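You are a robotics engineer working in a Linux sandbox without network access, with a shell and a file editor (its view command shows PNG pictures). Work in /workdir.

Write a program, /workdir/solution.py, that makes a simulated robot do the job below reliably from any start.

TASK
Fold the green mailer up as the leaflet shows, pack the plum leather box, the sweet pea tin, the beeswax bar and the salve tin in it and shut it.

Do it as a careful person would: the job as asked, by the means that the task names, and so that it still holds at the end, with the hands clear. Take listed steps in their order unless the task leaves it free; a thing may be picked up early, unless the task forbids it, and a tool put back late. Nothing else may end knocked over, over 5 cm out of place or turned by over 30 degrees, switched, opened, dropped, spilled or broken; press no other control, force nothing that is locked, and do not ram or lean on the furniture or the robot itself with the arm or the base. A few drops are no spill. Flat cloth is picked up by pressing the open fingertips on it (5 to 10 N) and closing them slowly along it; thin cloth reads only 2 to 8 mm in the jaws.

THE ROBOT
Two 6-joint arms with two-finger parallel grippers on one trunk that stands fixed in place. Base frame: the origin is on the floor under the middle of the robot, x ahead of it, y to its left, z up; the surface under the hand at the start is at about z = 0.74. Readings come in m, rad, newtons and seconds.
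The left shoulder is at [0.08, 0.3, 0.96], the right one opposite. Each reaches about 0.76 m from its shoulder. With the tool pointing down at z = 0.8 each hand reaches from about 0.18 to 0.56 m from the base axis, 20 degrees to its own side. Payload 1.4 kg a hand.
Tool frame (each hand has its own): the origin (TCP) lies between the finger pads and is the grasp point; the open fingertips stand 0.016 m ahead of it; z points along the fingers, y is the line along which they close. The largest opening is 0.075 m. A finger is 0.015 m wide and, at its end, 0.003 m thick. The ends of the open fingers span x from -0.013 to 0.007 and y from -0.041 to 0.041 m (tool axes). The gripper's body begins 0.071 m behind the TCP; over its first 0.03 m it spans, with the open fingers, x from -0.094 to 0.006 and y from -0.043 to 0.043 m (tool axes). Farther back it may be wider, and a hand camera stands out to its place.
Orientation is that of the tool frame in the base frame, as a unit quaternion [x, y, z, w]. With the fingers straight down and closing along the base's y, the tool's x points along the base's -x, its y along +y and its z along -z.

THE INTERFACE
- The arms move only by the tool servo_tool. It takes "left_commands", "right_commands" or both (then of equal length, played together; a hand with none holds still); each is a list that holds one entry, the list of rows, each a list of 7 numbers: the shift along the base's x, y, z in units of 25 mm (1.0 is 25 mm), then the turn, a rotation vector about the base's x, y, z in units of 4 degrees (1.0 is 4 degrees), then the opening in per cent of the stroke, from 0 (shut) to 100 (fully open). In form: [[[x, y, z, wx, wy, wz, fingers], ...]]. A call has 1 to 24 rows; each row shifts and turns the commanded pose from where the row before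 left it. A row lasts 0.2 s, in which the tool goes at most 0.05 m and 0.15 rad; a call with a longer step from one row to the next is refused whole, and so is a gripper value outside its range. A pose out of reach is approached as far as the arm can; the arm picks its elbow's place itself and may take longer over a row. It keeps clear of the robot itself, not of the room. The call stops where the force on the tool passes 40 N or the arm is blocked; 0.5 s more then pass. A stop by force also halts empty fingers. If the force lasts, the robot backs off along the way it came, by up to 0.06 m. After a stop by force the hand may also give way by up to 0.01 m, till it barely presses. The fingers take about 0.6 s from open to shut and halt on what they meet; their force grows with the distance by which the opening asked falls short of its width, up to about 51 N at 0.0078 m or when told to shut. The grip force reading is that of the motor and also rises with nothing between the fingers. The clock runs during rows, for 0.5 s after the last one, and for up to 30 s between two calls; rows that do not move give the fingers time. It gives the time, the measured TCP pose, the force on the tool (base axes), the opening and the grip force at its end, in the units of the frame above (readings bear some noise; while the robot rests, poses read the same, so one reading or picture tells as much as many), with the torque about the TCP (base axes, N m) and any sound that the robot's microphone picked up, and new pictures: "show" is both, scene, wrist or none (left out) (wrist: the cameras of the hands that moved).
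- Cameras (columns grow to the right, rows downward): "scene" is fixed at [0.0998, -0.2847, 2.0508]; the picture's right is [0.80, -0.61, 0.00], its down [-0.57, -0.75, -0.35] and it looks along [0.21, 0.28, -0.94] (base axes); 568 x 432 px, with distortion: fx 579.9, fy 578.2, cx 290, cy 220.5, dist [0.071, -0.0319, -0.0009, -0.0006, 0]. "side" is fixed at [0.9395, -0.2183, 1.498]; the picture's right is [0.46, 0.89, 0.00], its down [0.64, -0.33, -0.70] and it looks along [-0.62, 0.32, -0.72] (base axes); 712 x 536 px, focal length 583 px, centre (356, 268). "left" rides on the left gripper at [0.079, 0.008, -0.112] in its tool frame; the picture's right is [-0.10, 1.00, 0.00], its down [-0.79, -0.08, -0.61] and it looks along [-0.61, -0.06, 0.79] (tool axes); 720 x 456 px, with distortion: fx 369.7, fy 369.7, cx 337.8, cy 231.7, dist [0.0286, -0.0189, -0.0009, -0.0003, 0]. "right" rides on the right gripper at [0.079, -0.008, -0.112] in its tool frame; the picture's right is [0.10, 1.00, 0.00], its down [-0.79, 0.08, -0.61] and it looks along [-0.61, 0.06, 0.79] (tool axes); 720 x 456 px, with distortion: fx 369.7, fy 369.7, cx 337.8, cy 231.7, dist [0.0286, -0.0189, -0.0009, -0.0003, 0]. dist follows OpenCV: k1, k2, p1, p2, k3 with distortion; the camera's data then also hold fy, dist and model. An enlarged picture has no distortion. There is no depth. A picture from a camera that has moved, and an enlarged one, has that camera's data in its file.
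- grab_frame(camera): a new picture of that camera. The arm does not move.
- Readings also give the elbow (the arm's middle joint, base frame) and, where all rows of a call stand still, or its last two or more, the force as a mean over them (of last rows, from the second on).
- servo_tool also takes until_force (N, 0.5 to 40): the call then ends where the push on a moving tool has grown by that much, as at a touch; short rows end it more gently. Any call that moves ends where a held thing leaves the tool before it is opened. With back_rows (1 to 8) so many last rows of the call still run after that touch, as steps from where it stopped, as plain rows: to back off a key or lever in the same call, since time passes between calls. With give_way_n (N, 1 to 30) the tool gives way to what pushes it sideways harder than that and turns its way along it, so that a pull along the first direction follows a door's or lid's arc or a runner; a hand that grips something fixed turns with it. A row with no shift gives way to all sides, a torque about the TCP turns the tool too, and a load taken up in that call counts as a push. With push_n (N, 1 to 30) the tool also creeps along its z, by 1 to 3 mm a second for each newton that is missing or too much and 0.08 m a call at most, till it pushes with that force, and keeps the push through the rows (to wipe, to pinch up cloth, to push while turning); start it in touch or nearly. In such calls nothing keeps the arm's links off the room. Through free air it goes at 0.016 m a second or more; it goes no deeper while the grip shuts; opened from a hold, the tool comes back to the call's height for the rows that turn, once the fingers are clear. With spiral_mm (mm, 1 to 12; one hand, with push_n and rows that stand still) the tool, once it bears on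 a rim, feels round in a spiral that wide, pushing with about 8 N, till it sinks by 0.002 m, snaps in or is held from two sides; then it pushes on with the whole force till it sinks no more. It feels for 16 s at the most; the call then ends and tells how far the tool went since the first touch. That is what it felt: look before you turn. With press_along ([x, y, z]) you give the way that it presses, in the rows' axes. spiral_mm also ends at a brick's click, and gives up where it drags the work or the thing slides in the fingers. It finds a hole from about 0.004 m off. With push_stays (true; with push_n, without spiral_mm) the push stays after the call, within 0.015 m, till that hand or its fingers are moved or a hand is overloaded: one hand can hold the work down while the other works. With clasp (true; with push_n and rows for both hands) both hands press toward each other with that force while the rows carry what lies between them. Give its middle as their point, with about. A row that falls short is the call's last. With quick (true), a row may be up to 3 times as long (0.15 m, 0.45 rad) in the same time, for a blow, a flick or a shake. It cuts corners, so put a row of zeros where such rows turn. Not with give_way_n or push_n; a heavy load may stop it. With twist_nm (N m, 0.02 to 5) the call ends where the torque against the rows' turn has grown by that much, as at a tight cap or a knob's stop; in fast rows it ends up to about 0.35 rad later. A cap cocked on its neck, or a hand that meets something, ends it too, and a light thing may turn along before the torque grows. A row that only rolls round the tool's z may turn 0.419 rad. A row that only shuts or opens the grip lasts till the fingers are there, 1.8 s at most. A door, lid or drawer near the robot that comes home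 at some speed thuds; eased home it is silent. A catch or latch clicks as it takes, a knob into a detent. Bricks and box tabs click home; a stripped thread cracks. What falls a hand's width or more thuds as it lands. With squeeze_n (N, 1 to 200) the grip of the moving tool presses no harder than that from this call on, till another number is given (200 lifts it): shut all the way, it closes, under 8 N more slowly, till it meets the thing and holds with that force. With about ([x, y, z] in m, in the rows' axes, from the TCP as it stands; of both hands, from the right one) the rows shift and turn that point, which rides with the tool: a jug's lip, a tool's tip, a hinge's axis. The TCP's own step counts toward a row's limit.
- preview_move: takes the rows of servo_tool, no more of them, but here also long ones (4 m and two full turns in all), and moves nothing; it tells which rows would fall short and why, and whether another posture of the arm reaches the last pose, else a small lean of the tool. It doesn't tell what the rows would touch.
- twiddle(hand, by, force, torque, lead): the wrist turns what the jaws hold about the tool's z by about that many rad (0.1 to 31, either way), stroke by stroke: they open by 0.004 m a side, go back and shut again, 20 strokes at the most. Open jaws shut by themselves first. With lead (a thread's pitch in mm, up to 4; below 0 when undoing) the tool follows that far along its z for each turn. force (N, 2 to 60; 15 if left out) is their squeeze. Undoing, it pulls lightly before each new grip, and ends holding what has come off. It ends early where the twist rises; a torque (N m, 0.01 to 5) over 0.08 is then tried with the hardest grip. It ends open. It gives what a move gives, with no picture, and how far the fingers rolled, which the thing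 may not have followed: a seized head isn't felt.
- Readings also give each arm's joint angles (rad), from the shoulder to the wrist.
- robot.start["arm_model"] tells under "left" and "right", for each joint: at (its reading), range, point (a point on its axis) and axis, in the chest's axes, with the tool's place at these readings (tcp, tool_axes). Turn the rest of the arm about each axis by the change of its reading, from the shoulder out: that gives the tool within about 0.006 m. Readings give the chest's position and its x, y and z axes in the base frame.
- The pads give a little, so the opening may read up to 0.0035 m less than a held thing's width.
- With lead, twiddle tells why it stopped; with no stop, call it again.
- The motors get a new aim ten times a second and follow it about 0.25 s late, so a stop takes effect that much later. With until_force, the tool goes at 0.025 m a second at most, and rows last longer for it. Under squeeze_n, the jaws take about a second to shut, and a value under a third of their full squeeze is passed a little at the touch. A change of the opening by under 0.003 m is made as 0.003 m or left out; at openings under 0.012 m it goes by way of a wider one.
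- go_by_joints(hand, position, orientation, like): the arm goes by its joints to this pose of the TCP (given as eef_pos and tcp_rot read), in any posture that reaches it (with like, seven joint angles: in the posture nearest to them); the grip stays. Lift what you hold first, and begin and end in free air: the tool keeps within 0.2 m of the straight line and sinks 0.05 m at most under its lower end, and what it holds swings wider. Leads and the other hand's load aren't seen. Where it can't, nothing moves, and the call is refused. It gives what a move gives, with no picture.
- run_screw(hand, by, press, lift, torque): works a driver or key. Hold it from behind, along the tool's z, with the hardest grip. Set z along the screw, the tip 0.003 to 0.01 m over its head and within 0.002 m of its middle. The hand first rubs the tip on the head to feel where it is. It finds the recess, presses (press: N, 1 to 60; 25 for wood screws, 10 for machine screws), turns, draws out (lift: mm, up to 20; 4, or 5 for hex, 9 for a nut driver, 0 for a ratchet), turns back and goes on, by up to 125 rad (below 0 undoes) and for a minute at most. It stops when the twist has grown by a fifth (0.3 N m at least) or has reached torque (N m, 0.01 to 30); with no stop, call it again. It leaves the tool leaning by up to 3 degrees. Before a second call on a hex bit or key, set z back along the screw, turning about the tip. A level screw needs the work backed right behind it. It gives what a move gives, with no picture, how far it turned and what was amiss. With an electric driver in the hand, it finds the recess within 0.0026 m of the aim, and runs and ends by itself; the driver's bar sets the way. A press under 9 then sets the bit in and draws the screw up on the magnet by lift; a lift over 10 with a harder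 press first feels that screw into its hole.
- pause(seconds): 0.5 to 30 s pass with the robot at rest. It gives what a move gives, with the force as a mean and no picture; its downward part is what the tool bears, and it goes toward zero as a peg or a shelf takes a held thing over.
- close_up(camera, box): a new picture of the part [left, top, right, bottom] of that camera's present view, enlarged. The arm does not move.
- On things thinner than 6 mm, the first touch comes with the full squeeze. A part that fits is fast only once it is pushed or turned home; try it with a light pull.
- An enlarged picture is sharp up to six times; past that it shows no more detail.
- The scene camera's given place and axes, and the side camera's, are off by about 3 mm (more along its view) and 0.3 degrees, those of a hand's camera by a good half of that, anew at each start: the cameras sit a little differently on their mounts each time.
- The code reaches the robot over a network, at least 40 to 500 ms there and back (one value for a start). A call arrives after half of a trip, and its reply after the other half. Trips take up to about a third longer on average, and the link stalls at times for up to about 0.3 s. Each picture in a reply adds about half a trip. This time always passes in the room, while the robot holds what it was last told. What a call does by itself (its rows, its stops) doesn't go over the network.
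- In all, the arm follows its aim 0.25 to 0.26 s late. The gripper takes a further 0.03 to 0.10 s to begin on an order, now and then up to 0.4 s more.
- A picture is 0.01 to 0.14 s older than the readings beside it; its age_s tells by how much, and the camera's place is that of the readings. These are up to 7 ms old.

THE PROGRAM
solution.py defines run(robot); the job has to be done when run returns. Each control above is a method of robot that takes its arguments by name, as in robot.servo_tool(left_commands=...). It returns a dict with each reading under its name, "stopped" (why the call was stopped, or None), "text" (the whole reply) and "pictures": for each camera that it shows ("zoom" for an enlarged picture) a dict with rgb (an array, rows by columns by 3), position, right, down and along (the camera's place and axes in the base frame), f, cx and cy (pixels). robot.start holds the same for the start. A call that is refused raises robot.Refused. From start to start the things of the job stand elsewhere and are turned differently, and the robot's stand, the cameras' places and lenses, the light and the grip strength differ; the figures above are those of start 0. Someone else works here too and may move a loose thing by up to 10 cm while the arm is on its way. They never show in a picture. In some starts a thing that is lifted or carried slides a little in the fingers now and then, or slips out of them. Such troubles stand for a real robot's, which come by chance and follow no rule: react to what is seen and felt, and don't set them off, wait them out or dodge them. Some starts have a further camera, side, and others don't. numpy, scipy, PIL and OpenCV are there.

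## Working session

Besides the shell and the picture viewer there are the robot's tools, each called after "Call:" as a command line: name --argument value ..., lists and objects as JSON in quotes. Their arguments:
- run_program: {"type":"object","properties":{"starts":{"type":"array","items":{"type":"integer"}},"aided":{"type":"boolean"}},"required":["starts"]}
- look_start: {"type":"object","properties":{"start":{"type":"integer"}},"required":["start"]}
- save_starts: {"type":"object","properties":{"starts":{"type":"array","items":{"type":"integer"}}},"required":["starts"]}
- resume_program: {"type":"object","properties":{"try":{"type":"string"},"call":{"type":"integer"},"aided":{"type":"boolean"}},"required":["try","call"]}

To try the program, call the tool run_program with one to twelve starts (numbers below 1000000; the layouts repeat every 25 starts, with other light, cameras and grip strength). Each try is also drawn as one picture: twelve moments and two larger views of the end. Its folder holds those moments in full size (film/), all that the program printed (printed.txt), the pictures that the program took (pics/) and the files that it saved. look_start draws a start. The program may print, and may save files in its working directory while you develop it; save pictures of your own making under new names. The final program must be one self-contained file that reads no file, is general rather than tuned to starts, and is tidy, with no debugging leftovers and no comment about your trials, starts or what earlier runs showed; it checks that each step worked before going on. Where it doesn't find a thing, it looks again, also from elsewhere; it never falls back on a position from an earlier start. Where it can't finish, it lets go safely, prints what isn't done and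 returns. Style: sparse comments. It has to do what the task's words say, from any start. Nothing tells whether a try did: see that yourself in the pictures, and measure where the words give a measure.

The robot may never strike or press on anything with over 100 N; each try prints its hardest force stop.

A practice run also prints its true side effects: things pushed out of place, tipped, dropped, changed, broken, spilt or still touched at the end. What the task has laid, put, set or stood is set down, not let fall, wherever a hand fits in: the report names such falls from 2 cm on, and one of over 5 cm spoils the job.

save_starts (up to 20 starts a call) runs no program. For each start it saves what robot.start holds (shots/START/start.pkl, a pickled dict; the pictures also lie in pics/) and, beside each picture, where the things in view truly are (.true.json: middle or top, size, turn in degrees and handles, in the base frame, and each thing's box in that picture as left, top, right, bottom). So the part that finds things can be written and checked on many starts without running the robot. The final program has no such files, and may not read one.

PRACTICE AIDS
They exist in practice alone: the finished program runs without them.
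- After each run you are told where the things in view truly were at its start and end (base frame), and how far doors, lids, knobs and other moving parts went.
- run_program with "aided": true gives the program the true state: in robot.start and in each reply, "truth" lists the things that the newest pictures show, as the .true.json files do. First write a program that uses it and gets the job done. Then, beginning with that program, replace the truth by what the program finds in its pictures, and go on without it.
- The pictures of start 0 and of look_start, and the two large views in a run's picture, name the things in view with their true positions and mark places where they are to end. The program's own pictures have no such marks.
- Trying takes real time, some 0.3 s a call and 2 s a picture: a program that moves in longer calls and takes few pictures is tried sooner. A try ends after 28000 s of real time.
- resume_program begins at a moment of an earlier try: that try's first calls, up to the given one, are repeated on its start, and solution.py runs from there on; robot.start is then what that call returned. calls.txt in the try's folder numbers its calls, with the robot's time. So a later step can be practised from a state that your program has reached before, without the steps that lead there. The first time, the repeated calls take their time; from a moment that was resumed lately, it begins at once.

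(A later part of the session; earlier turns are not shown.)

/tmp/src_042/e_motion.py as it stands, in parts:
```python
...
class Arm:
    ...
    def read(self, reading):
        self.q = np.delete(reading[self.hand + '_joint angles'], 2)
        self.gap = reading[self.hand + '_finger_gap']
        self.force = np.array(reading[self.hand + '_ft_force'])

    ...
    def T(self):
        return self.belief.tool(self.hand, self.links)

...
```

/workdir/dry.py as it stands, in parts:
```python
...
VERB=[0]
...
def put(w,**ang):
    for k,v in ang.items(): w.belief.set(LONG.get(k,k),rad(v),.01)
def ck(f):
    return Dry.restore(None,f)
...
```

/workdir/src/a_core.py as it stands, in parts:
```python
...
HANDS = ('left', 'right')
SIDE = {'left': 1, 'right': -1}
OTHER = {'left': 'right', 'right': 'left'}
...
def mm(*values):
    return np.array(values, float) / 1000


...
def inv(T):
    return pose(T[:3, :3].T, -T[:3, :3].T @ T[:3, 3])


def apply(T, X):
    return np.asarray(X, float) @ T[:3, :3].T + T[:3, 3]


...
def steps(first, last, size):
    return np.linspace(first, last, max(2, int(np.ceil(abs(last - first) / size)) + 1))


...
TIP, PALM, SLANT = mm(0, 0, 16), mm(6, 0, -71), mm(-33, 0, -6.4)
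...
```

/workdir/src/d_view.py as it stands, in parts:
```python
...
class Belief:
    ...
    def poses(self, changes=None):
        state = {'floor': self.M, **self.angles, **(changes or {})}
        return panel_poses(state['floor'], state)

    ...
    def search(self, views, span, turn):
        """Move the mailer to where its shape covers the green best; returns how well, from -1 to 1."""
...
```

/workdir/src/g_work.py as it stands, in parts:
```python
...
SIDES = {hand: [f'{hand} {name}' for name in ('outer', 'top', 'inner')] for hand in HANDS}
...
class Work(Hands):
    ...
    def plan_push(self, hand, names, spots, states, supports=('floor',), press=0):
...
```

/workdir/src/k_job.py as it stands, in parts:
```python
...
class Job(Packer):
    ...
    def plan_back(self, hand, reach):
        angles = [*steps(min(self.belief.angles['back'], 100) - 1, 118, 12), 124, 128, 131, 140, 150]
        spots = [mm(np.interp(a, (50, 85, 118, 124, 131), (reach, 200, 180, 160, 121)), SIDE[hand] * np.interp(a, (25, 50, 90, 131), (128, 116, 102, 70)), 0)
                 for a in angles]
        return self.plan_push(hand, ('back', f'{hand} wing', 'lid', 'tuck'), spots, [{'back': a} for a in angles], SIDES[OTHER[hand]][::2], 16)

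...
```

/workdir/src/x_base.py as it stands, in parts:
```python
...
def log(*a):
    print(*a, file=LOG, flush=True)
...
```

```bash
cd /workdir; cat src/i_pack.py; cat > t1b.py <<'E'
from dry import *
VERB[0]=1
for st in (22,):
    w=ck(f'042_start{st}/ck_03.pkl')
    for y0 in (128,112):
      for back in (21,25):
        put(w,back=back)
        for hand in HANDS:
            angles = [*steps(back - 1, 118, 12), 124, 128, 131, 140, 150]
            spots = [mm(np.interp(a, (50, 85, 118, 124, 131), (200, 200, 180, 160, 121)), SIDE[hand] * np.interp(a, (25, 50, 90, 131), (y0, min(y0,116), 102, 70)), 0) for a in angles]
            p=w.plan_push(hand, ('back', f'{hand} wing', 'lid', 'tuck'), spots, [{'back': a} for a in angles], SIDES[OTHER[hand]][::2], 16)
            if p:
                print(y0,back,hand,round(p.cost))
                for a,aim in list(zip(angles,p.path))[:4]:
                    F=w.belief.poses({'back':a})['back']; L=inv(F)@aim.T
                    print('    ',round(a),(apply(L,TIP)*1000).round(),'z',L[:3,2].round(2),'x',L[:3,0].round(2),'world z',aim.T[:3,2].round(2))
E
python3 t1b.py
```

```text
LATTICE = np.array(list(product(steps(-1, 1, 0.7), (-1, 0, 1), (-1, 1))))
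LEANS = np.arange(0, 56, 5)
GRASPS = np.array([by_tip(rot(EY, -a) @ DOWN, mm(0, 0, -5 + 7 * np.cos(a) + 6 * np.sin(a)), mm(0, 0, 9)) for a in rad(LEANS)])
CARRY = 14
SURE, LIKELY = 0.57, 0.47
BOX_PLACE = pose(p=(0.41, 0, TABLE_Z))
BUILT = {'floor': BOX_PLACE, **{name: 90 for name in FOLDS if 'lid' not in PANELS[name].chain}}
# What the blank sweeps when it is dragged, and where the fingers pry at it: middle x, half length, half width.
SWEPT, PRYING = ((0, 68, 250), (-100, 34, 167), (85, 18, 167)), ((0, 40, 270), (-96, 22, 195))


class Packer(Lid):
    """Finding the items, picking them up and setting them down."""

    def tiles(self):
        parts = [((x, y, TABLE_Z), (0.15, 0.2)) for x, y in product((0.32, 0.58), (0.32, -0.32))] + [((0.43, 0, TABLE_Z), (0.24, 0.13))]
        return [view for part in parts for view in self.zooms(*part)]

    def vantages(self):
        """Sets of views of the table, with the free hands in one place after another."""
        yield self.tiles()
        for x, y, turn in ((0.31, 0.3, 63), (0.42, 0.2, 0), (0.3, 0.42, 20), (0.4, 0.16, 100)):
            with suppress(Failure):
                self.arrange({hand: Aim(pose(rot(EZ, -s * rad(turn)) @ DOWN, (x, s * y, 0.96)), SPAN) for hand, s in SIDE.items() if not self.grips(hand)})
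            yield [self.grab(hand) for hand in HANDS] + self.tiles()

    def seek(self, views=()):
        """Search the table for the items whose places are not known."""
        best = {name: [(0, None)] for name in ITEMS if name not in self.things}
        for views in chain([views], self.vantages()):
            for name in [name for name in best if name not in self.things and views]:
                around = pose(p=(0.45, 0, TABLE_Z + ITEMS[name].half[2]))
                score, T = max((self.sighting(name, view, around, (0.3, 0.53)) for view in views), key=itemgetter(0))
                found = [(score, T)]
                if 0.3 < score < SURE + 0.05:
                    found += [self.sighting(name, view, T, 0.02) for view in self.zooms(T[:3, 3], 0.06)]
                log('   seek', name, [(round(float(score), 2), self.item_error(name, T)) for score, T in found])
                best[name] = [max(best[name] + found, key=itemgetter(0))]
                if best[name][0][0] > SURE:
                    self.record(name, best[name][0][1])
            if len(self.things) == len(ITEMS):
                return
        for name, ((score, T),) in best.items():
            if score > LIKELY:
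                self.record(name, T)

    def crowding(self, points, goal):
        """How far these points lie from the blank's way to the goal, and from where the fingers will pry at it."""
        places = [(between(self.belief.M, goal, share), SWEPT) for share in steps(0, 1, 0.25)] + [(goal, PRYING)]
        return np.min([box_distance(points, M @ pose(p=mm(x, 0, 0)), mm(*half, 200)) for M, zones in places for x, *half in zones], 0)

    def plan_carry(self, hand, name, targets, turns, swings=(0,)):
        """The best grasp with which an item gets to one of the targets: pairs of a pose, y along the jaws, and its drawback."""
        item, space = ITEMS[name], self.room(hand, None, [name], True)
        width = max(map(item.width, turns))

        def costs(gap, *poses):
            return sum(space.cost(hand, T.reshape(-1, 4, 4), min(gap, STROKE)).reshape(T.shape[:2]) for T in poses)

        options = list(product(turns, swings))
        picks = np.array([self.things[name][0] @ pose(rot(EZ, rad(turn + swing))) @ GRASPS for turn, swing in options])
        taking = costs(width + 0.022, picks, picks @ pose(p=-0.06 * EZ), pose(p=0.05 * EZ) @ picks) + [[(swing / 5) ** 2] for _, swing in options]
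        places = np.array([T @ GRASPS for T, _ in targets])
        above = pose(p=0.095 * EZ - 0.03 * places[..., :3, 2] * (1, 1, 0)) @ places
        setting = costs(width + 0.008, places, above) + [[dislike] for _, dislike in targets]
        total = taking[:, None] + setting + (LEANS / 30) ** 2 + np.abs(solve_joints(hand, picks)[:, None] - solve_joints(hand, above)).max(-1)
        i, j, lean = np.unravel_index(total.argmin(), total.shape)
        log('   carry', hand, name, round(total.min()), options[i], LEANS[lean], round(taking[i, lean]), round(setting[j, lean]), j)
        if total.min() < TIGHT:
            turn, swing = options[i]
            plan = Plan(total.min(), hand, Aim(picks[i, lean] @ pose(p=-0.06 * EZ), min(item.width(turn) + 0.024, STROKE)), [above[j, lean], places[j, lean]])
            plan.pick, plan.grasp = (pose(rot(EZ, rad(turn + a))) @ GRASPS[lean] for a in (swing, 0))
            plan.width, plan.boxed = item.width(turn), False
            return plan

    def plan_pack(self, hand, name):
        item, targets = ITEMS[name], []
        half = np.array([item.width(item.turns[0] + 90), item.width(item.turns[0]), 2 * item.half[2]]) / 2
        for swing, pitch, tilt in product((0, -7, 7), (0, -9, 9), (0, 5, 10) if abs(item.place[1]) > 0.03 else (0,)):
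            R = rot(EX, np.sign(item.place[1]) * rad(tilt)) @ rot(EY, rad(pitch)) @ rot(EZ, rad(swing))
            targets.append((self.belief.M @ pose(R, item.place + (CARD + np.abs(R[2]) @ half) * EZ), (swing / 3) ** 2 + (pitch / 3) ** 2 + (tilt / 6) ** 2))
        plan = self.plan_carry(hand, name, targets, item.turns, (0,) if item.round else (0, -8, 8))
        if plan:
            plan.boxed = True
        return plan

    def plan_fetch(self, hand, name, goal=None):
        """A way to bring an item to a free spot from which it can be packed: beside the box, or clear of the blank's way to a goal."""
        item, s = ITEMS[name], SIDE[hand]
        spots = np.array([(x, self.home[1] + s * y, TABLE_Z + item.half[2])
                          for x in steps(self.edge + 0.05, 0.6, 0.02) for y in steps(0.08, 0.33 - 0.02 * s, 0.02)])
        room = np.min([box_distance(spots, *box) for box in self.space(None, [name]).boxes], 0)
        clear = box_distance(spots, self.belief.M, mm(100, 170, 200)) > 0 if goal is None else self.crowding(spots, goal) > 0.048
        spots = spots[clear & (room > 0.058)]
        if not len(spots):
            return None
        ready = np.concatenate([pose(rot(EZ, rad(turn)), spots) for turn in range(-60, 61, 30)])
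        later, gap = self.room(hand, None if goal is None else BUILT, [name], True), min(item.width(item.turns[0]) + 0.022, STROKE)
        tight = sum(later.cost(hand, ready @ GRASPS[5] @ pose(p=-back * EZ), gap, 0.004) for back in (0, 0.06))
        dislikes = np.minimum(tight, 200 if goal is None else 30) + (np.linalg.norm(ready[:, :2, 3] - (0.4, 0.27 * s), axis=1) / 0.05) ** 2
        plans = []
        for offsets in ((0,), (90, -90)):
            turns = [turn + offsets[0] for turn in item.turns]
            if item.width(turns[0]) < 0.065 and not (item.round and plans):
                targets = [(ready[k] @ pose(rot(EZ, rad(offset))), dislikes[k]) for k in np.argsort(dislikes)[:24:2] for offset in offsets]
                plans.append(self.plan_carry(hand, name, targets, turns, (0,) if item.round else (0, -9, 9, -18, 18)))
        return cheapest(plans, 0)

    def refind(self, name, hand):
        """Look for an item round its last place, from the hand that hovers there."""
        T, view = self.things[name][0], self.grab(hand)
        self.tries['see the ' + name] += 1
        if not (self.spot(name, chain([view], self.zooms(T[:3, 3], 0.15)), T, 0.13, LIKELY)
                or self.spot(name, [view], T, 0.008, 0.52 - 0.12 * self.tries['see the ' + name])):
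            del self.things[name]
            raise Failure(f'the {name} is not where it was')
        shift, turn = distance(T, self.things[name][0])
        if shift > 0.014 or turn > rad(12):
            raise Failure(f'the {name} has moved')

    def carry(self, plan, name):
        hand, arm, item = plan.hand, self.arms[plan.hand], ITEMS[name]
        self.alone(hand, plan.entry)
        self.refind(name, hand)
        T = self.things[name][0] @ plan.pick
        self.move({hand: [Aim(T @ pose(p=-0.028 * EZ))]}, 0.012)
        self.settle([hand], 0.003)
        self.move({hand: [Aim(T)]}, 0.008)
        self.move({hand: [Aim(T, 0)]}, rest=1, squeeze_n=CARRY)
        if abs(arm.gap + 0.001 - plan.width) > 0.005:
            self.move({hand: [Aim(T, plan.entry.gap, rows=3), Aim(T @ pose(p=-0.06 * EZ))]}, 0.015, squeeze_n=200)
            raise Failure(f'the grip missed the {name}')
        del self.things[name]
        self.dropped.add(name)
        before, (above, place) = self.belief.M, plan.path
        self.move({hand: [Aim(shifted(T, 0.01 * EZ), rows=2), Aim(shifted(T, 0.05 * EZ))]}, 0.015, carrying=True)
        self.cargo[hand] = apply(inv(plan.grasp), LATTICE * item.half)
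        try:
            self.arrange({hand: Aim(above, 0)})
            if plan.boxed:
                self.glance(hand)
                above, place = (self.belief.M @ inv(before) @ T for T in plan.path)
                if distance(above, plan.path[0])[0] > 0.012:
                    self.arrange({hand: Aim(above, 0)})
        except Failure:
            if arm.gap > plan.width - 0.008:
                self.arrange({hand: Aim(shifted(T, 0.05 * EZ), 0)})
                self.set_down(plan, name, shifted(T, 0.05 * EZ), T)
            raise
        self.set_down(plan, name, above, place)

    def set_down(self, plan, name, above, place):
        hand = plan.hand
        self.cargo.clear()
        self.move({hand: [Aim(between(above, place, 0.1), rows=2), Aim(between(above, place, 0.72))]}, 0.012, carrying=True)
        self.settle([hand], 0.0025)
        if self.arms[hand].gap < plan.width - 0.008:
            raise Failure(f'the {name} has slipped out')
        self.move({hand: [Aim(shifted(place, 0.004 * EZ)), Aim(place, push=-1.5 * EZ, rows=2)]}, 0.006)
        self.move({hand: [Aim(place, plan.width + 0.008, rows=3), Aim(place, rows=1), Aim(between(above, place, 0.7), rows=3), Aim(above)]}, 0.018, squeeze_n=200)
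        T = place @ inv(plan.grasp)
        self.record(name, pose(rot(EZ, heading(T)), T[:3, 3]))
        self.dropped.discard(name)
   plan left 22 0 53.6 [ -22. -194.   18.]
128 21 left 76
     20 [200. 128. -16.] z [-0.03 -0.93 -0.37] x [-1.    0.01  0.07] world z [ 0.12 -0.93 -0.36]
     31 [200. 125. -12.] z [-0.08 -0.98 -0.21] x [-0.92 -0.01  0.4 ] world z [ 0.06 -0.97 -0.22]
     42 [200. 120. -16.] z [-0.15 -0.97 -0.18] x [-0.7  -0.03  0.71] world z [ 0.04 -0.97 -0.23]
     53 [200. 115. -13.] z [-0.2  -0.97 -0.12] x [-0.49 -0.    0.87] world z [-0.   -0.97 -0.23]
   plan right 19 0 53.6 [-22. 194.  18.]
128 21 right 73
     20 [ 200. -128.  -14.] z [ 0.05  0.95 -0.29] x [-0.92  0.16  0.35] world z [ 0.12  0.96 -0.26]
     31 [ 200. -125.  -14.] z [-0.02  0.96 -0.27] x [-0.68  0.18  0.71] world z [ 0.09  0.97 -0.24]
     42 [ 200. -120.  -17.] z [-0.09  0.97 -0.23] x [-0.4   0.18  0.9 ] world z [ 0.06  0.97 -0.24]
     53 [ 200. -115.  -12.] z [-0.17  0.97 -0.17] x [-0.    0.17  0.99] world z [ 0.    0.97 -0.24]
   plan left 16 0 53.6 [ -22. -194.   18.]
128 25 left 70
     24 [200. 128. -31.] z [-0.14 -0.79 -0.6 ] x [-0.63 -0.39  0.67] world z [ 0.13 -0.79 -0.6 ]
     36 [200. 123. -23.] z [-0.23 -0.89 -0.4 ] x [-0.41 -0.28  0.87] world z [ 0.07 -0.89 -0.46]
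     48 [200. 117. -13.] z [-0.24 -0.95 -0.18] x [-0.05 -0.17  0.98] world z [-0.01 -0.96 -0.3 ]
     59 [200. 113.  -9.] z [-0.28 -0.96 -0.06] x [ 0.19 -0.11  0.98] world z [-0.06 -0.96 -0.27]
   plan right 15 0 53.6 [-22. 194.  18.]
128 25 right 69
     24 [ 200. -128.  -15.] z [ 0.03  0.95 -0.3 ] x [-0.87  0.17  0.46] world z [ 0.12  0.96 -0.26]
     36 [ 200. -123.  -14.] z [-0.06  0.96 -0.26] x [-0.49  0.2   0.85] world z [ 0.08  0.97 -0.25]
     48 [ 200. -117.  -14.] z [-0.15  0.97 -0.21] x [-0.13  0.19  0.97] world z [ 0.03  0.97 -0.25]
     59 [ 200. -113.  -11.] z [-0.21  0.97 -0.14] x [-0.02  0.14  0.99] world z [-0.01  0.97 -0.25]
   steer left 135.38003936388964
   plan right 51 0 53.6 [-22. 194.  18.]
112 21 right 104
     20 [ 200. -112.  -20.] z [ 0.05  0.97 -0.26] x [-0.96  0.12  0.26] world z [ 0.11  0.97 -0.22]
     31 [ 200. -112.  -19.] z [-0.03  0.97 -0.25] x [-0.69  0.17  0.71] world z [ 0.08  0.97 -0.23]
     42 [ 200. -112.  -15.] z [-0.1   0.97 -0.22] x [-0.25  0.19  0.95] world z [ 0.04  0.97 -0.23]
     53 [ 200. -111.  -12.] z [-0.16  0.98 -0.15] x [0.13 0.17 0.98] world z [-0.01  0.98 -0.22]
   plan left 74 0 53.6 [ -22. -194.   18.]
112 25 left 128
     24 [200. 112. -21.] z [-0.06 -0.96 -0.28] x [-0.97 -0.01  0.23] world z [ 0.09 -0.96 -0.28]
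     36 [200. 112. -17.] z [-0.11 -0.97 -0.19] x [-0.72 -0.05  0.69] world z [ 0.05 -0.97 -0.22]
     48 [200. 112. -13.] z [-0.17 -0.98 -0.13] x [-0.41 -0.05  0.91] world z [ 0.01 -0.98 -0.21]
     59 [200. 110.  -8.] z [-0.24 -0.97 -0.05] x [-0.09 -0.03  1.  ] world z [-0.05 -0.97 -0.23]
   plan right 49 0 53.6 [-22. 194.  18.]
112 25 right 102
     24 [ 200. -112.  -18.] z [ 0.03  0.97 -0.23] x [-0.88  0.14  0.46] world z [ 0.09  0.98 -0.19]
     36 [ 200. -112.  -18.] z [-0.06  0.97 -0.25] x [-0.5   0.18  0.85] world z [ 0.07  0.97 -0.24]
     48 [ 200. -112.  -13.] z [-0.14  0.97 -0.18] x [0.05 0.19 0.98] world z [ 0.01  0.97 -0.23]
     59 [ 200. -110.  -11.] z [-0.19  0.97 -0.12] x [0.12 0.14 0.98] world z [-0.03  0.97 -0.23]
```

```bash
cd /workdir; cat > t1b.py <<'E'
import re,glob,numpy as np
for f in sorted(glob.glob('runs/042_*/log.txt')):
    L=open(f).read().split('\n'); out=[]
    for i,l in enumerate(L):
        if l.startswith('STEP') and 'fold the back wall' in l:
            blk=[]
            for m in L[i+1:]:
                if m.startswith('STEP'): break
                blk.append(m)
            mid=[k for k,m in enumerate(blk) if 'MID' in m]
            if not mid: out.append('none'); continue
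            mv=[m for m in blk[:mid[0]] if re.match(r'\d+ \d+s',m)]
            look=[m for m in blk[:mid[0]] if 'LOOK' in m][-1]
            tip=eval(re.search(r'\[.*?\]',mv[-3])[0]); dM=eval(re.search(r'dM (\[.*?\])',look)[1]); b=float(re.search(r'back:(-?\d+)',look)[1])
            x,y,z=tip[0]-dM[0]-66.5,tip[1]-dM[1],tip[2]; a=np.radians(b)
            s=66.5+x*np.cos(a)+z*np.sin(a); n=-x*np.sin(a)+z*np.cos(a)
            out.append(f"b{b:.0f} ({s:.0f},{y:.0f},{n:.0f})->"+re.search(r'back:(-?\d+\??)',blk[mid[0]])[1])
    print(f[9:-8],' | '.join(out))
E
python3 t1b.py
```

```text
start0 b21 (194,-134,-38)->18 | b18 (194,-134,-38)->18 | b18 (192,-132,-38)->18 | b18 (192,-132,-38)->18 | b18 (193,-132,-39)->18
start1 b22 (190,-125,-17)->17 | b17 (191,-125,-17)->16 | b16 (189,-125,-19)->16 | b16 (188,-125,-20)->15 | b15 (189,-125,-19)->15
start13 b23 (179,129,-19)->17 | b17 (174,130,-24)->16 | b16 (193,129,-22)->14 | b17 (175,130,-24)->16 | b16 (175,129,-22)->16
start16 b21 (180,128,-19)->14 | b15 (176,125,-24)->18 | b18 (194,127,-22)->19 | b19 (194,127,-23)->19 | b19 (190,127,-24)->19
start17 b21 (189,-128,-14)->17 | b17 (181,-127,-18)->14 | b14 (177,-127,-19)->8 | b8 (178,-126,-8)->12 | b13 (177,-126,-19)->11
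start20 b22 (201,-127,-22)->16 | b16 (184,131,-16)->16 | b16 (197,132,-21)->143
start22 b21 (182,131,-21)->16 | b16 (180,131,-24)->16 | b16 (174,130,-29)->17 | b17 (194,132,-25)->17 | b17 (193,132,-25)->16
start23 b21 (203,-142,-10)->21? | b21 (189,129,-26)->143
start3 b21 (200,-131,-20)->20 | b15 (202,-134,-36)->143
start5 b22 (199,128,-17)->16 | b16 (176,128,-20)->13 | b13 (195,128,-16)->15 | b15 (192,128,-21)->16 | b16 (195,130,-20)->15
start7 b22 (183,132,-21)->16 | b16 (180,134,-24)->17 | b17 (210,138,-5)->16 | b16 (155,137,31)->16 | b16 (205,136,9)->16
start8 b21 (196,130,-21)->16 | b16 (179,130,-24)->14 | b14 (195,127,-17)->16 | b16 (177,131,-24)->13 | b13 (194,129,-15)->15
44:Lid plan: pack; hold by pressing side-wall top (bridge pose, tips y>=101); tuck pre-crease by pinch to ~112 (NOT more: its spring holds the lid); wings push to 160 at s=40,d=38; jaws straddle lid/t
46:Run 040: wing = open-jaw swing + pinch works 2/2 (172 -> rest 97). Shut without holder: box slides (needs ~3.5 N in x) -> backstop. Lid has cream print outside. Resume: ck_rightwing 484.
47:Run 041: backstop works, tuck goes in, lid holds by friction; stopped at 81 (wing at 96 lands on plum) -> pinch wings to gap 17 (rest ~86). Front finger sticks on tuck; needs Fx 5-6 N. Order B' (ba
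```

```bash
cd /workdir; grep -n -i "def plan_back" -A22 runs/031_start22/solution.py | cut -c1-200; grep -n "def behind" -A48 runs/031_start22/solution.py | cut -c1-180; grep -n "def plan_hoist" -A32 runs/031_start22/solution.py | cut -c1-180
```

```text
1616:def plan_back(x,h):
1617-    s=SIDE[h]; A=[*steps(x.belief.angles['back']-1,118,12),124,128,131,140,150]; S=[{'back':a} for a in A]
1618-    return x.plan_push(h,('back',h+' wing','lid','tuck'),[mm(np.interp(a,(85,118,124,131),(200,180,160,121)),s*np.interp(a,(50,90,131),(112,102,70)),0) for a in A],S,(OTHER[h]+' outer',OTHER[h]+'
1619-def s_push(x):
1620-    x.push(best_plan((plan_back(x,h) for h in HANDS),'lid',40))
1621-    after(x,'back','lid','left back ear','right back ear'); x.checkpoint('back')
1622-def s_front(x):
1623-    x.belief.set('left front ear',rad(15),.01); x.belief.set('right front ear',rad(15),.01)
1624-    for a in (55,48,41):
1625-        P=[p for p in (x.plan_hoist(h,'front',a) for h in HANDS) if p and p.cost<30]
1626-        if P: break
1627-    x.belief.set('left front ear',0,.01); x.belief.set('right front ear',0,.01)
1628-    h=pry_ear(x,'front',[p.hand for p in P])
1629-    p=best_plan((x.plan_hoist(h,'front',b) for b in (a,a-7,a-14)),'ear',40)
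1630-    x.hoist(p); x.belief.set('front',rad(a-4),rad(6)); after(x,'front',h+' front ear'); x.checkpoint('fronthoist')
1631-    x.grip_front(best_plan([x.plan_grip(OTHER[h])],'front')); x.belief.loosen('place',[.006,.006,.03]); after(x,None,h+' front ear'); x.checkpoint('grip')
1632-def s_ears(x):
1633-    h=OTHER[x.holding]
1634-    for wall in ('front','back'):
1635-        e=f'{h} {wall} ear'; S=[{e:a} for a in steps(x.belief.angles[e]-1,145,15)]
1636-        x.push(best_plan([x.plan_push(h,(e,),mm(-104 if wall=='front' else 93,SIDE[h]*150,0),S)],e))
1637-        after(x,e,wall); x.checkpoint(SHORT(e))
1638-def s_flap(x):
1398:    def behind(self, hand, names, spot, frame):
1399-        """Puts the shut fingers, however they are turned, against the panels' outer face with their tips at the spot."""
1400-        centres, radii, jaws = FINE[hand]
1401-        near = (jaws != 0) & (centres[:, 2] > -0.03)
1402-        centres, radii = centres[near] - TIP, radii[near]
1403-
1404-        def place(R):
1405-            X = centres @ R.transpose(0, 2, 1) @ frame[:3, :3]
1406-            flat = (X[..., :2] + spot[:2]).reshape(-1, 2)
1407-            over = np.min([PANELS[name].beyond(flat) for name in names], 0).reshape(X.shape[:2]) < 0.003
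1408-            sink = np.where(over, X[..., 2] + radii, 0).max(1)
1409-            points = apply(frame, spot) - sink[:, None] * frame[:3, 2]
1410-            return by_tip(R, points), (sink / 0.003) ** 2 + 8 * (1 + R[:, 2, 2]) ** 2 + 4 * (1 - R[:, :, 2] @ frame[:3, 2])
1411-
1412-        return place
1413-
1414-    def plan_push(self, hand, names, spots, states, supports=('floor',), press=0):
1415-        frames = [self.belief.poses(state)[names[0]] for state in states]
1416-        spots, stations, other = np.broadcast_to(spots, (len(states), 3)), [], OTHER[hand]
1417-        for k, (state, frame, spot) in enumerate(zip(states, frames, spots)):
1418-            (fold, angle), = state.items()
1419-            lever = np.linalg.norm(np.cross(spot - PANELS[fold].point, PANELS[fold].axis))
1420-            push = crease(fold, angle, states[0][fold]) / lever * frame[:3, 2] - press * (k == len(states) - 1) * EZ
1421-            stations.append(Station(self.room(hand, state), 0, push, self.behind(hand, names, spot, frame)))
1422-        path, worst = steer(hand, stations)
1423-        for again in (True, False):
1424-            if worst > TIGHT:
1425-                log('   steer', hand, worst)
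1426-                return None
1427-            aims = [Aim(T, 0, station.push) for T, station in zip(path, stations)]
1428-            plan = self.held(worst, hand, None, aims, states, supports)
1429-            if plan:
1430-                space = self.room(hand) if plan.hold is None else self.space().beside(other, plan.hold, SPAN, -HOLD * EZ)
1431-                plan.entry, plan.states = Aim(self.way_off(hand, path[0], 0, space), 0), states
1432-                return plan
1433-            if again:
1434-                points, pushes = np.array([T[:3, 3] for T in path]), np.array([station.push for station in stations])
1435-                guess = [station.space.beside(hand, by_tip(facing(f[:3, 2] * 0.3 - EZ - 0.7 * SIDE[hand] * EY, -EX), p), 0)
1436-                         for station, f, p in zip(stations, frames, points)]
1437-                hold = self.holder(other, supports, guess, points, pushes)[0]
1438-                for station in stations:
1439-                    station.space = station.space.beside(other, hold, SPAN, -HOLD * EZ)
1440-                path, worst = steer(hand, stations)
1441-
1442-    def push(self, plan, press=0.0):
1443-        """Fold through the plan's states with shut fingertips."""
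1444-        hand, path = plan.hand, self.begin(plan)
1445-        self.move({hand: path[:1]}, 0.008)
1446-        if STEPWISE:
1368:    def plan_hoist(self, hand, wall, angle):
1369-        M, s, angles = self.belief.M, SIDE[hand], steps(self.belief.angles[wall], angle, 12)
1370-        turns = np.array([hinge(PANELS[wall].point, PANELS[wall].axis, rad(a)) for a in angles])
1371-        options = list(product((1, -1), range(-8, 49, 8)))
1372-        grips = [by_tip(rot(EX, -s * rad(lean)) @ facing(-EZ, x * EY), mm(-100 * PANELS[wall].axis[1], s * (133 - lean / 6), 3.3 + 0.1 * abs(lean)))
1373-                 for x, lean in options]
1374-        strokes = np.array([M @ turns[0] @ np.concatenate([[shifted(T, 0.04 * EZ)], inv(turns[0]) @ turns @ T]) for T in grips])
1375-        stations = [Station(self.room(hand, alone=True), STROKE)]
1376-        stations += [Station(self.room(hand, {wall: a}, [f'{hand} {wall} ear'], True), 0.064) for a in angles]
1377-        best, worst = choose(hand, strokes, stations, [(lean / 12) ** 2 for _, lean in options])
1378-        log('   hoist', hand, wall, angle, round(worst), options[best])
1379-        if worst < TIGHT:
1380-            entry, *path = strokes[best]
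1381-            return Plan(worst, hand, Aim(entry, STROKE), [Aim(T, STROKE, -1.3 * EZ) for T in path])
1382-
1383-    def hoist(self, plan):
1384-        """Start a wall's fold by taking its raised ear by both edges and turning it; returns the way it went."""
1385-        hand, (grip, *arc) = plan.hand, self.begin(plan)
1386-        self.move({hand: [Aim(shifted(grip.T, 0.022 * EZ))]}, 0.012)
1387-        self.settle([hand], 0.003)
1388-        self.move({hand: [Aim(shifted(grip.T, 0.007 * EZ))]}, 0.008)
1389-        self.touch({hand: [Aim(grip.T, push=-EZ)]})
1390-        self.move({hand: [Aim(grip.T, 0, -EZ)]}, rest=2, squeeze_n=SQUEEZE)
1391-        self.holding, self.depth = hand, 0.058
1392-        if self.arms[hand].gap < 0.05:
1393-            return self.let_go()
1394-        self.move({hand: [Aim(aim.T, 0, aim.push) for aim in arc]}, 0.01, 0.08)
1395-        self.report()
1396-        return arc
1397-
1398-    def behind(self, hand, names, spot, frame):
1399-        """Puts the shut fingers, however they are turned, against the panels' outer face with their tips at the spot."""
1400-        centres, radii, jaws = FINE[hand]
```

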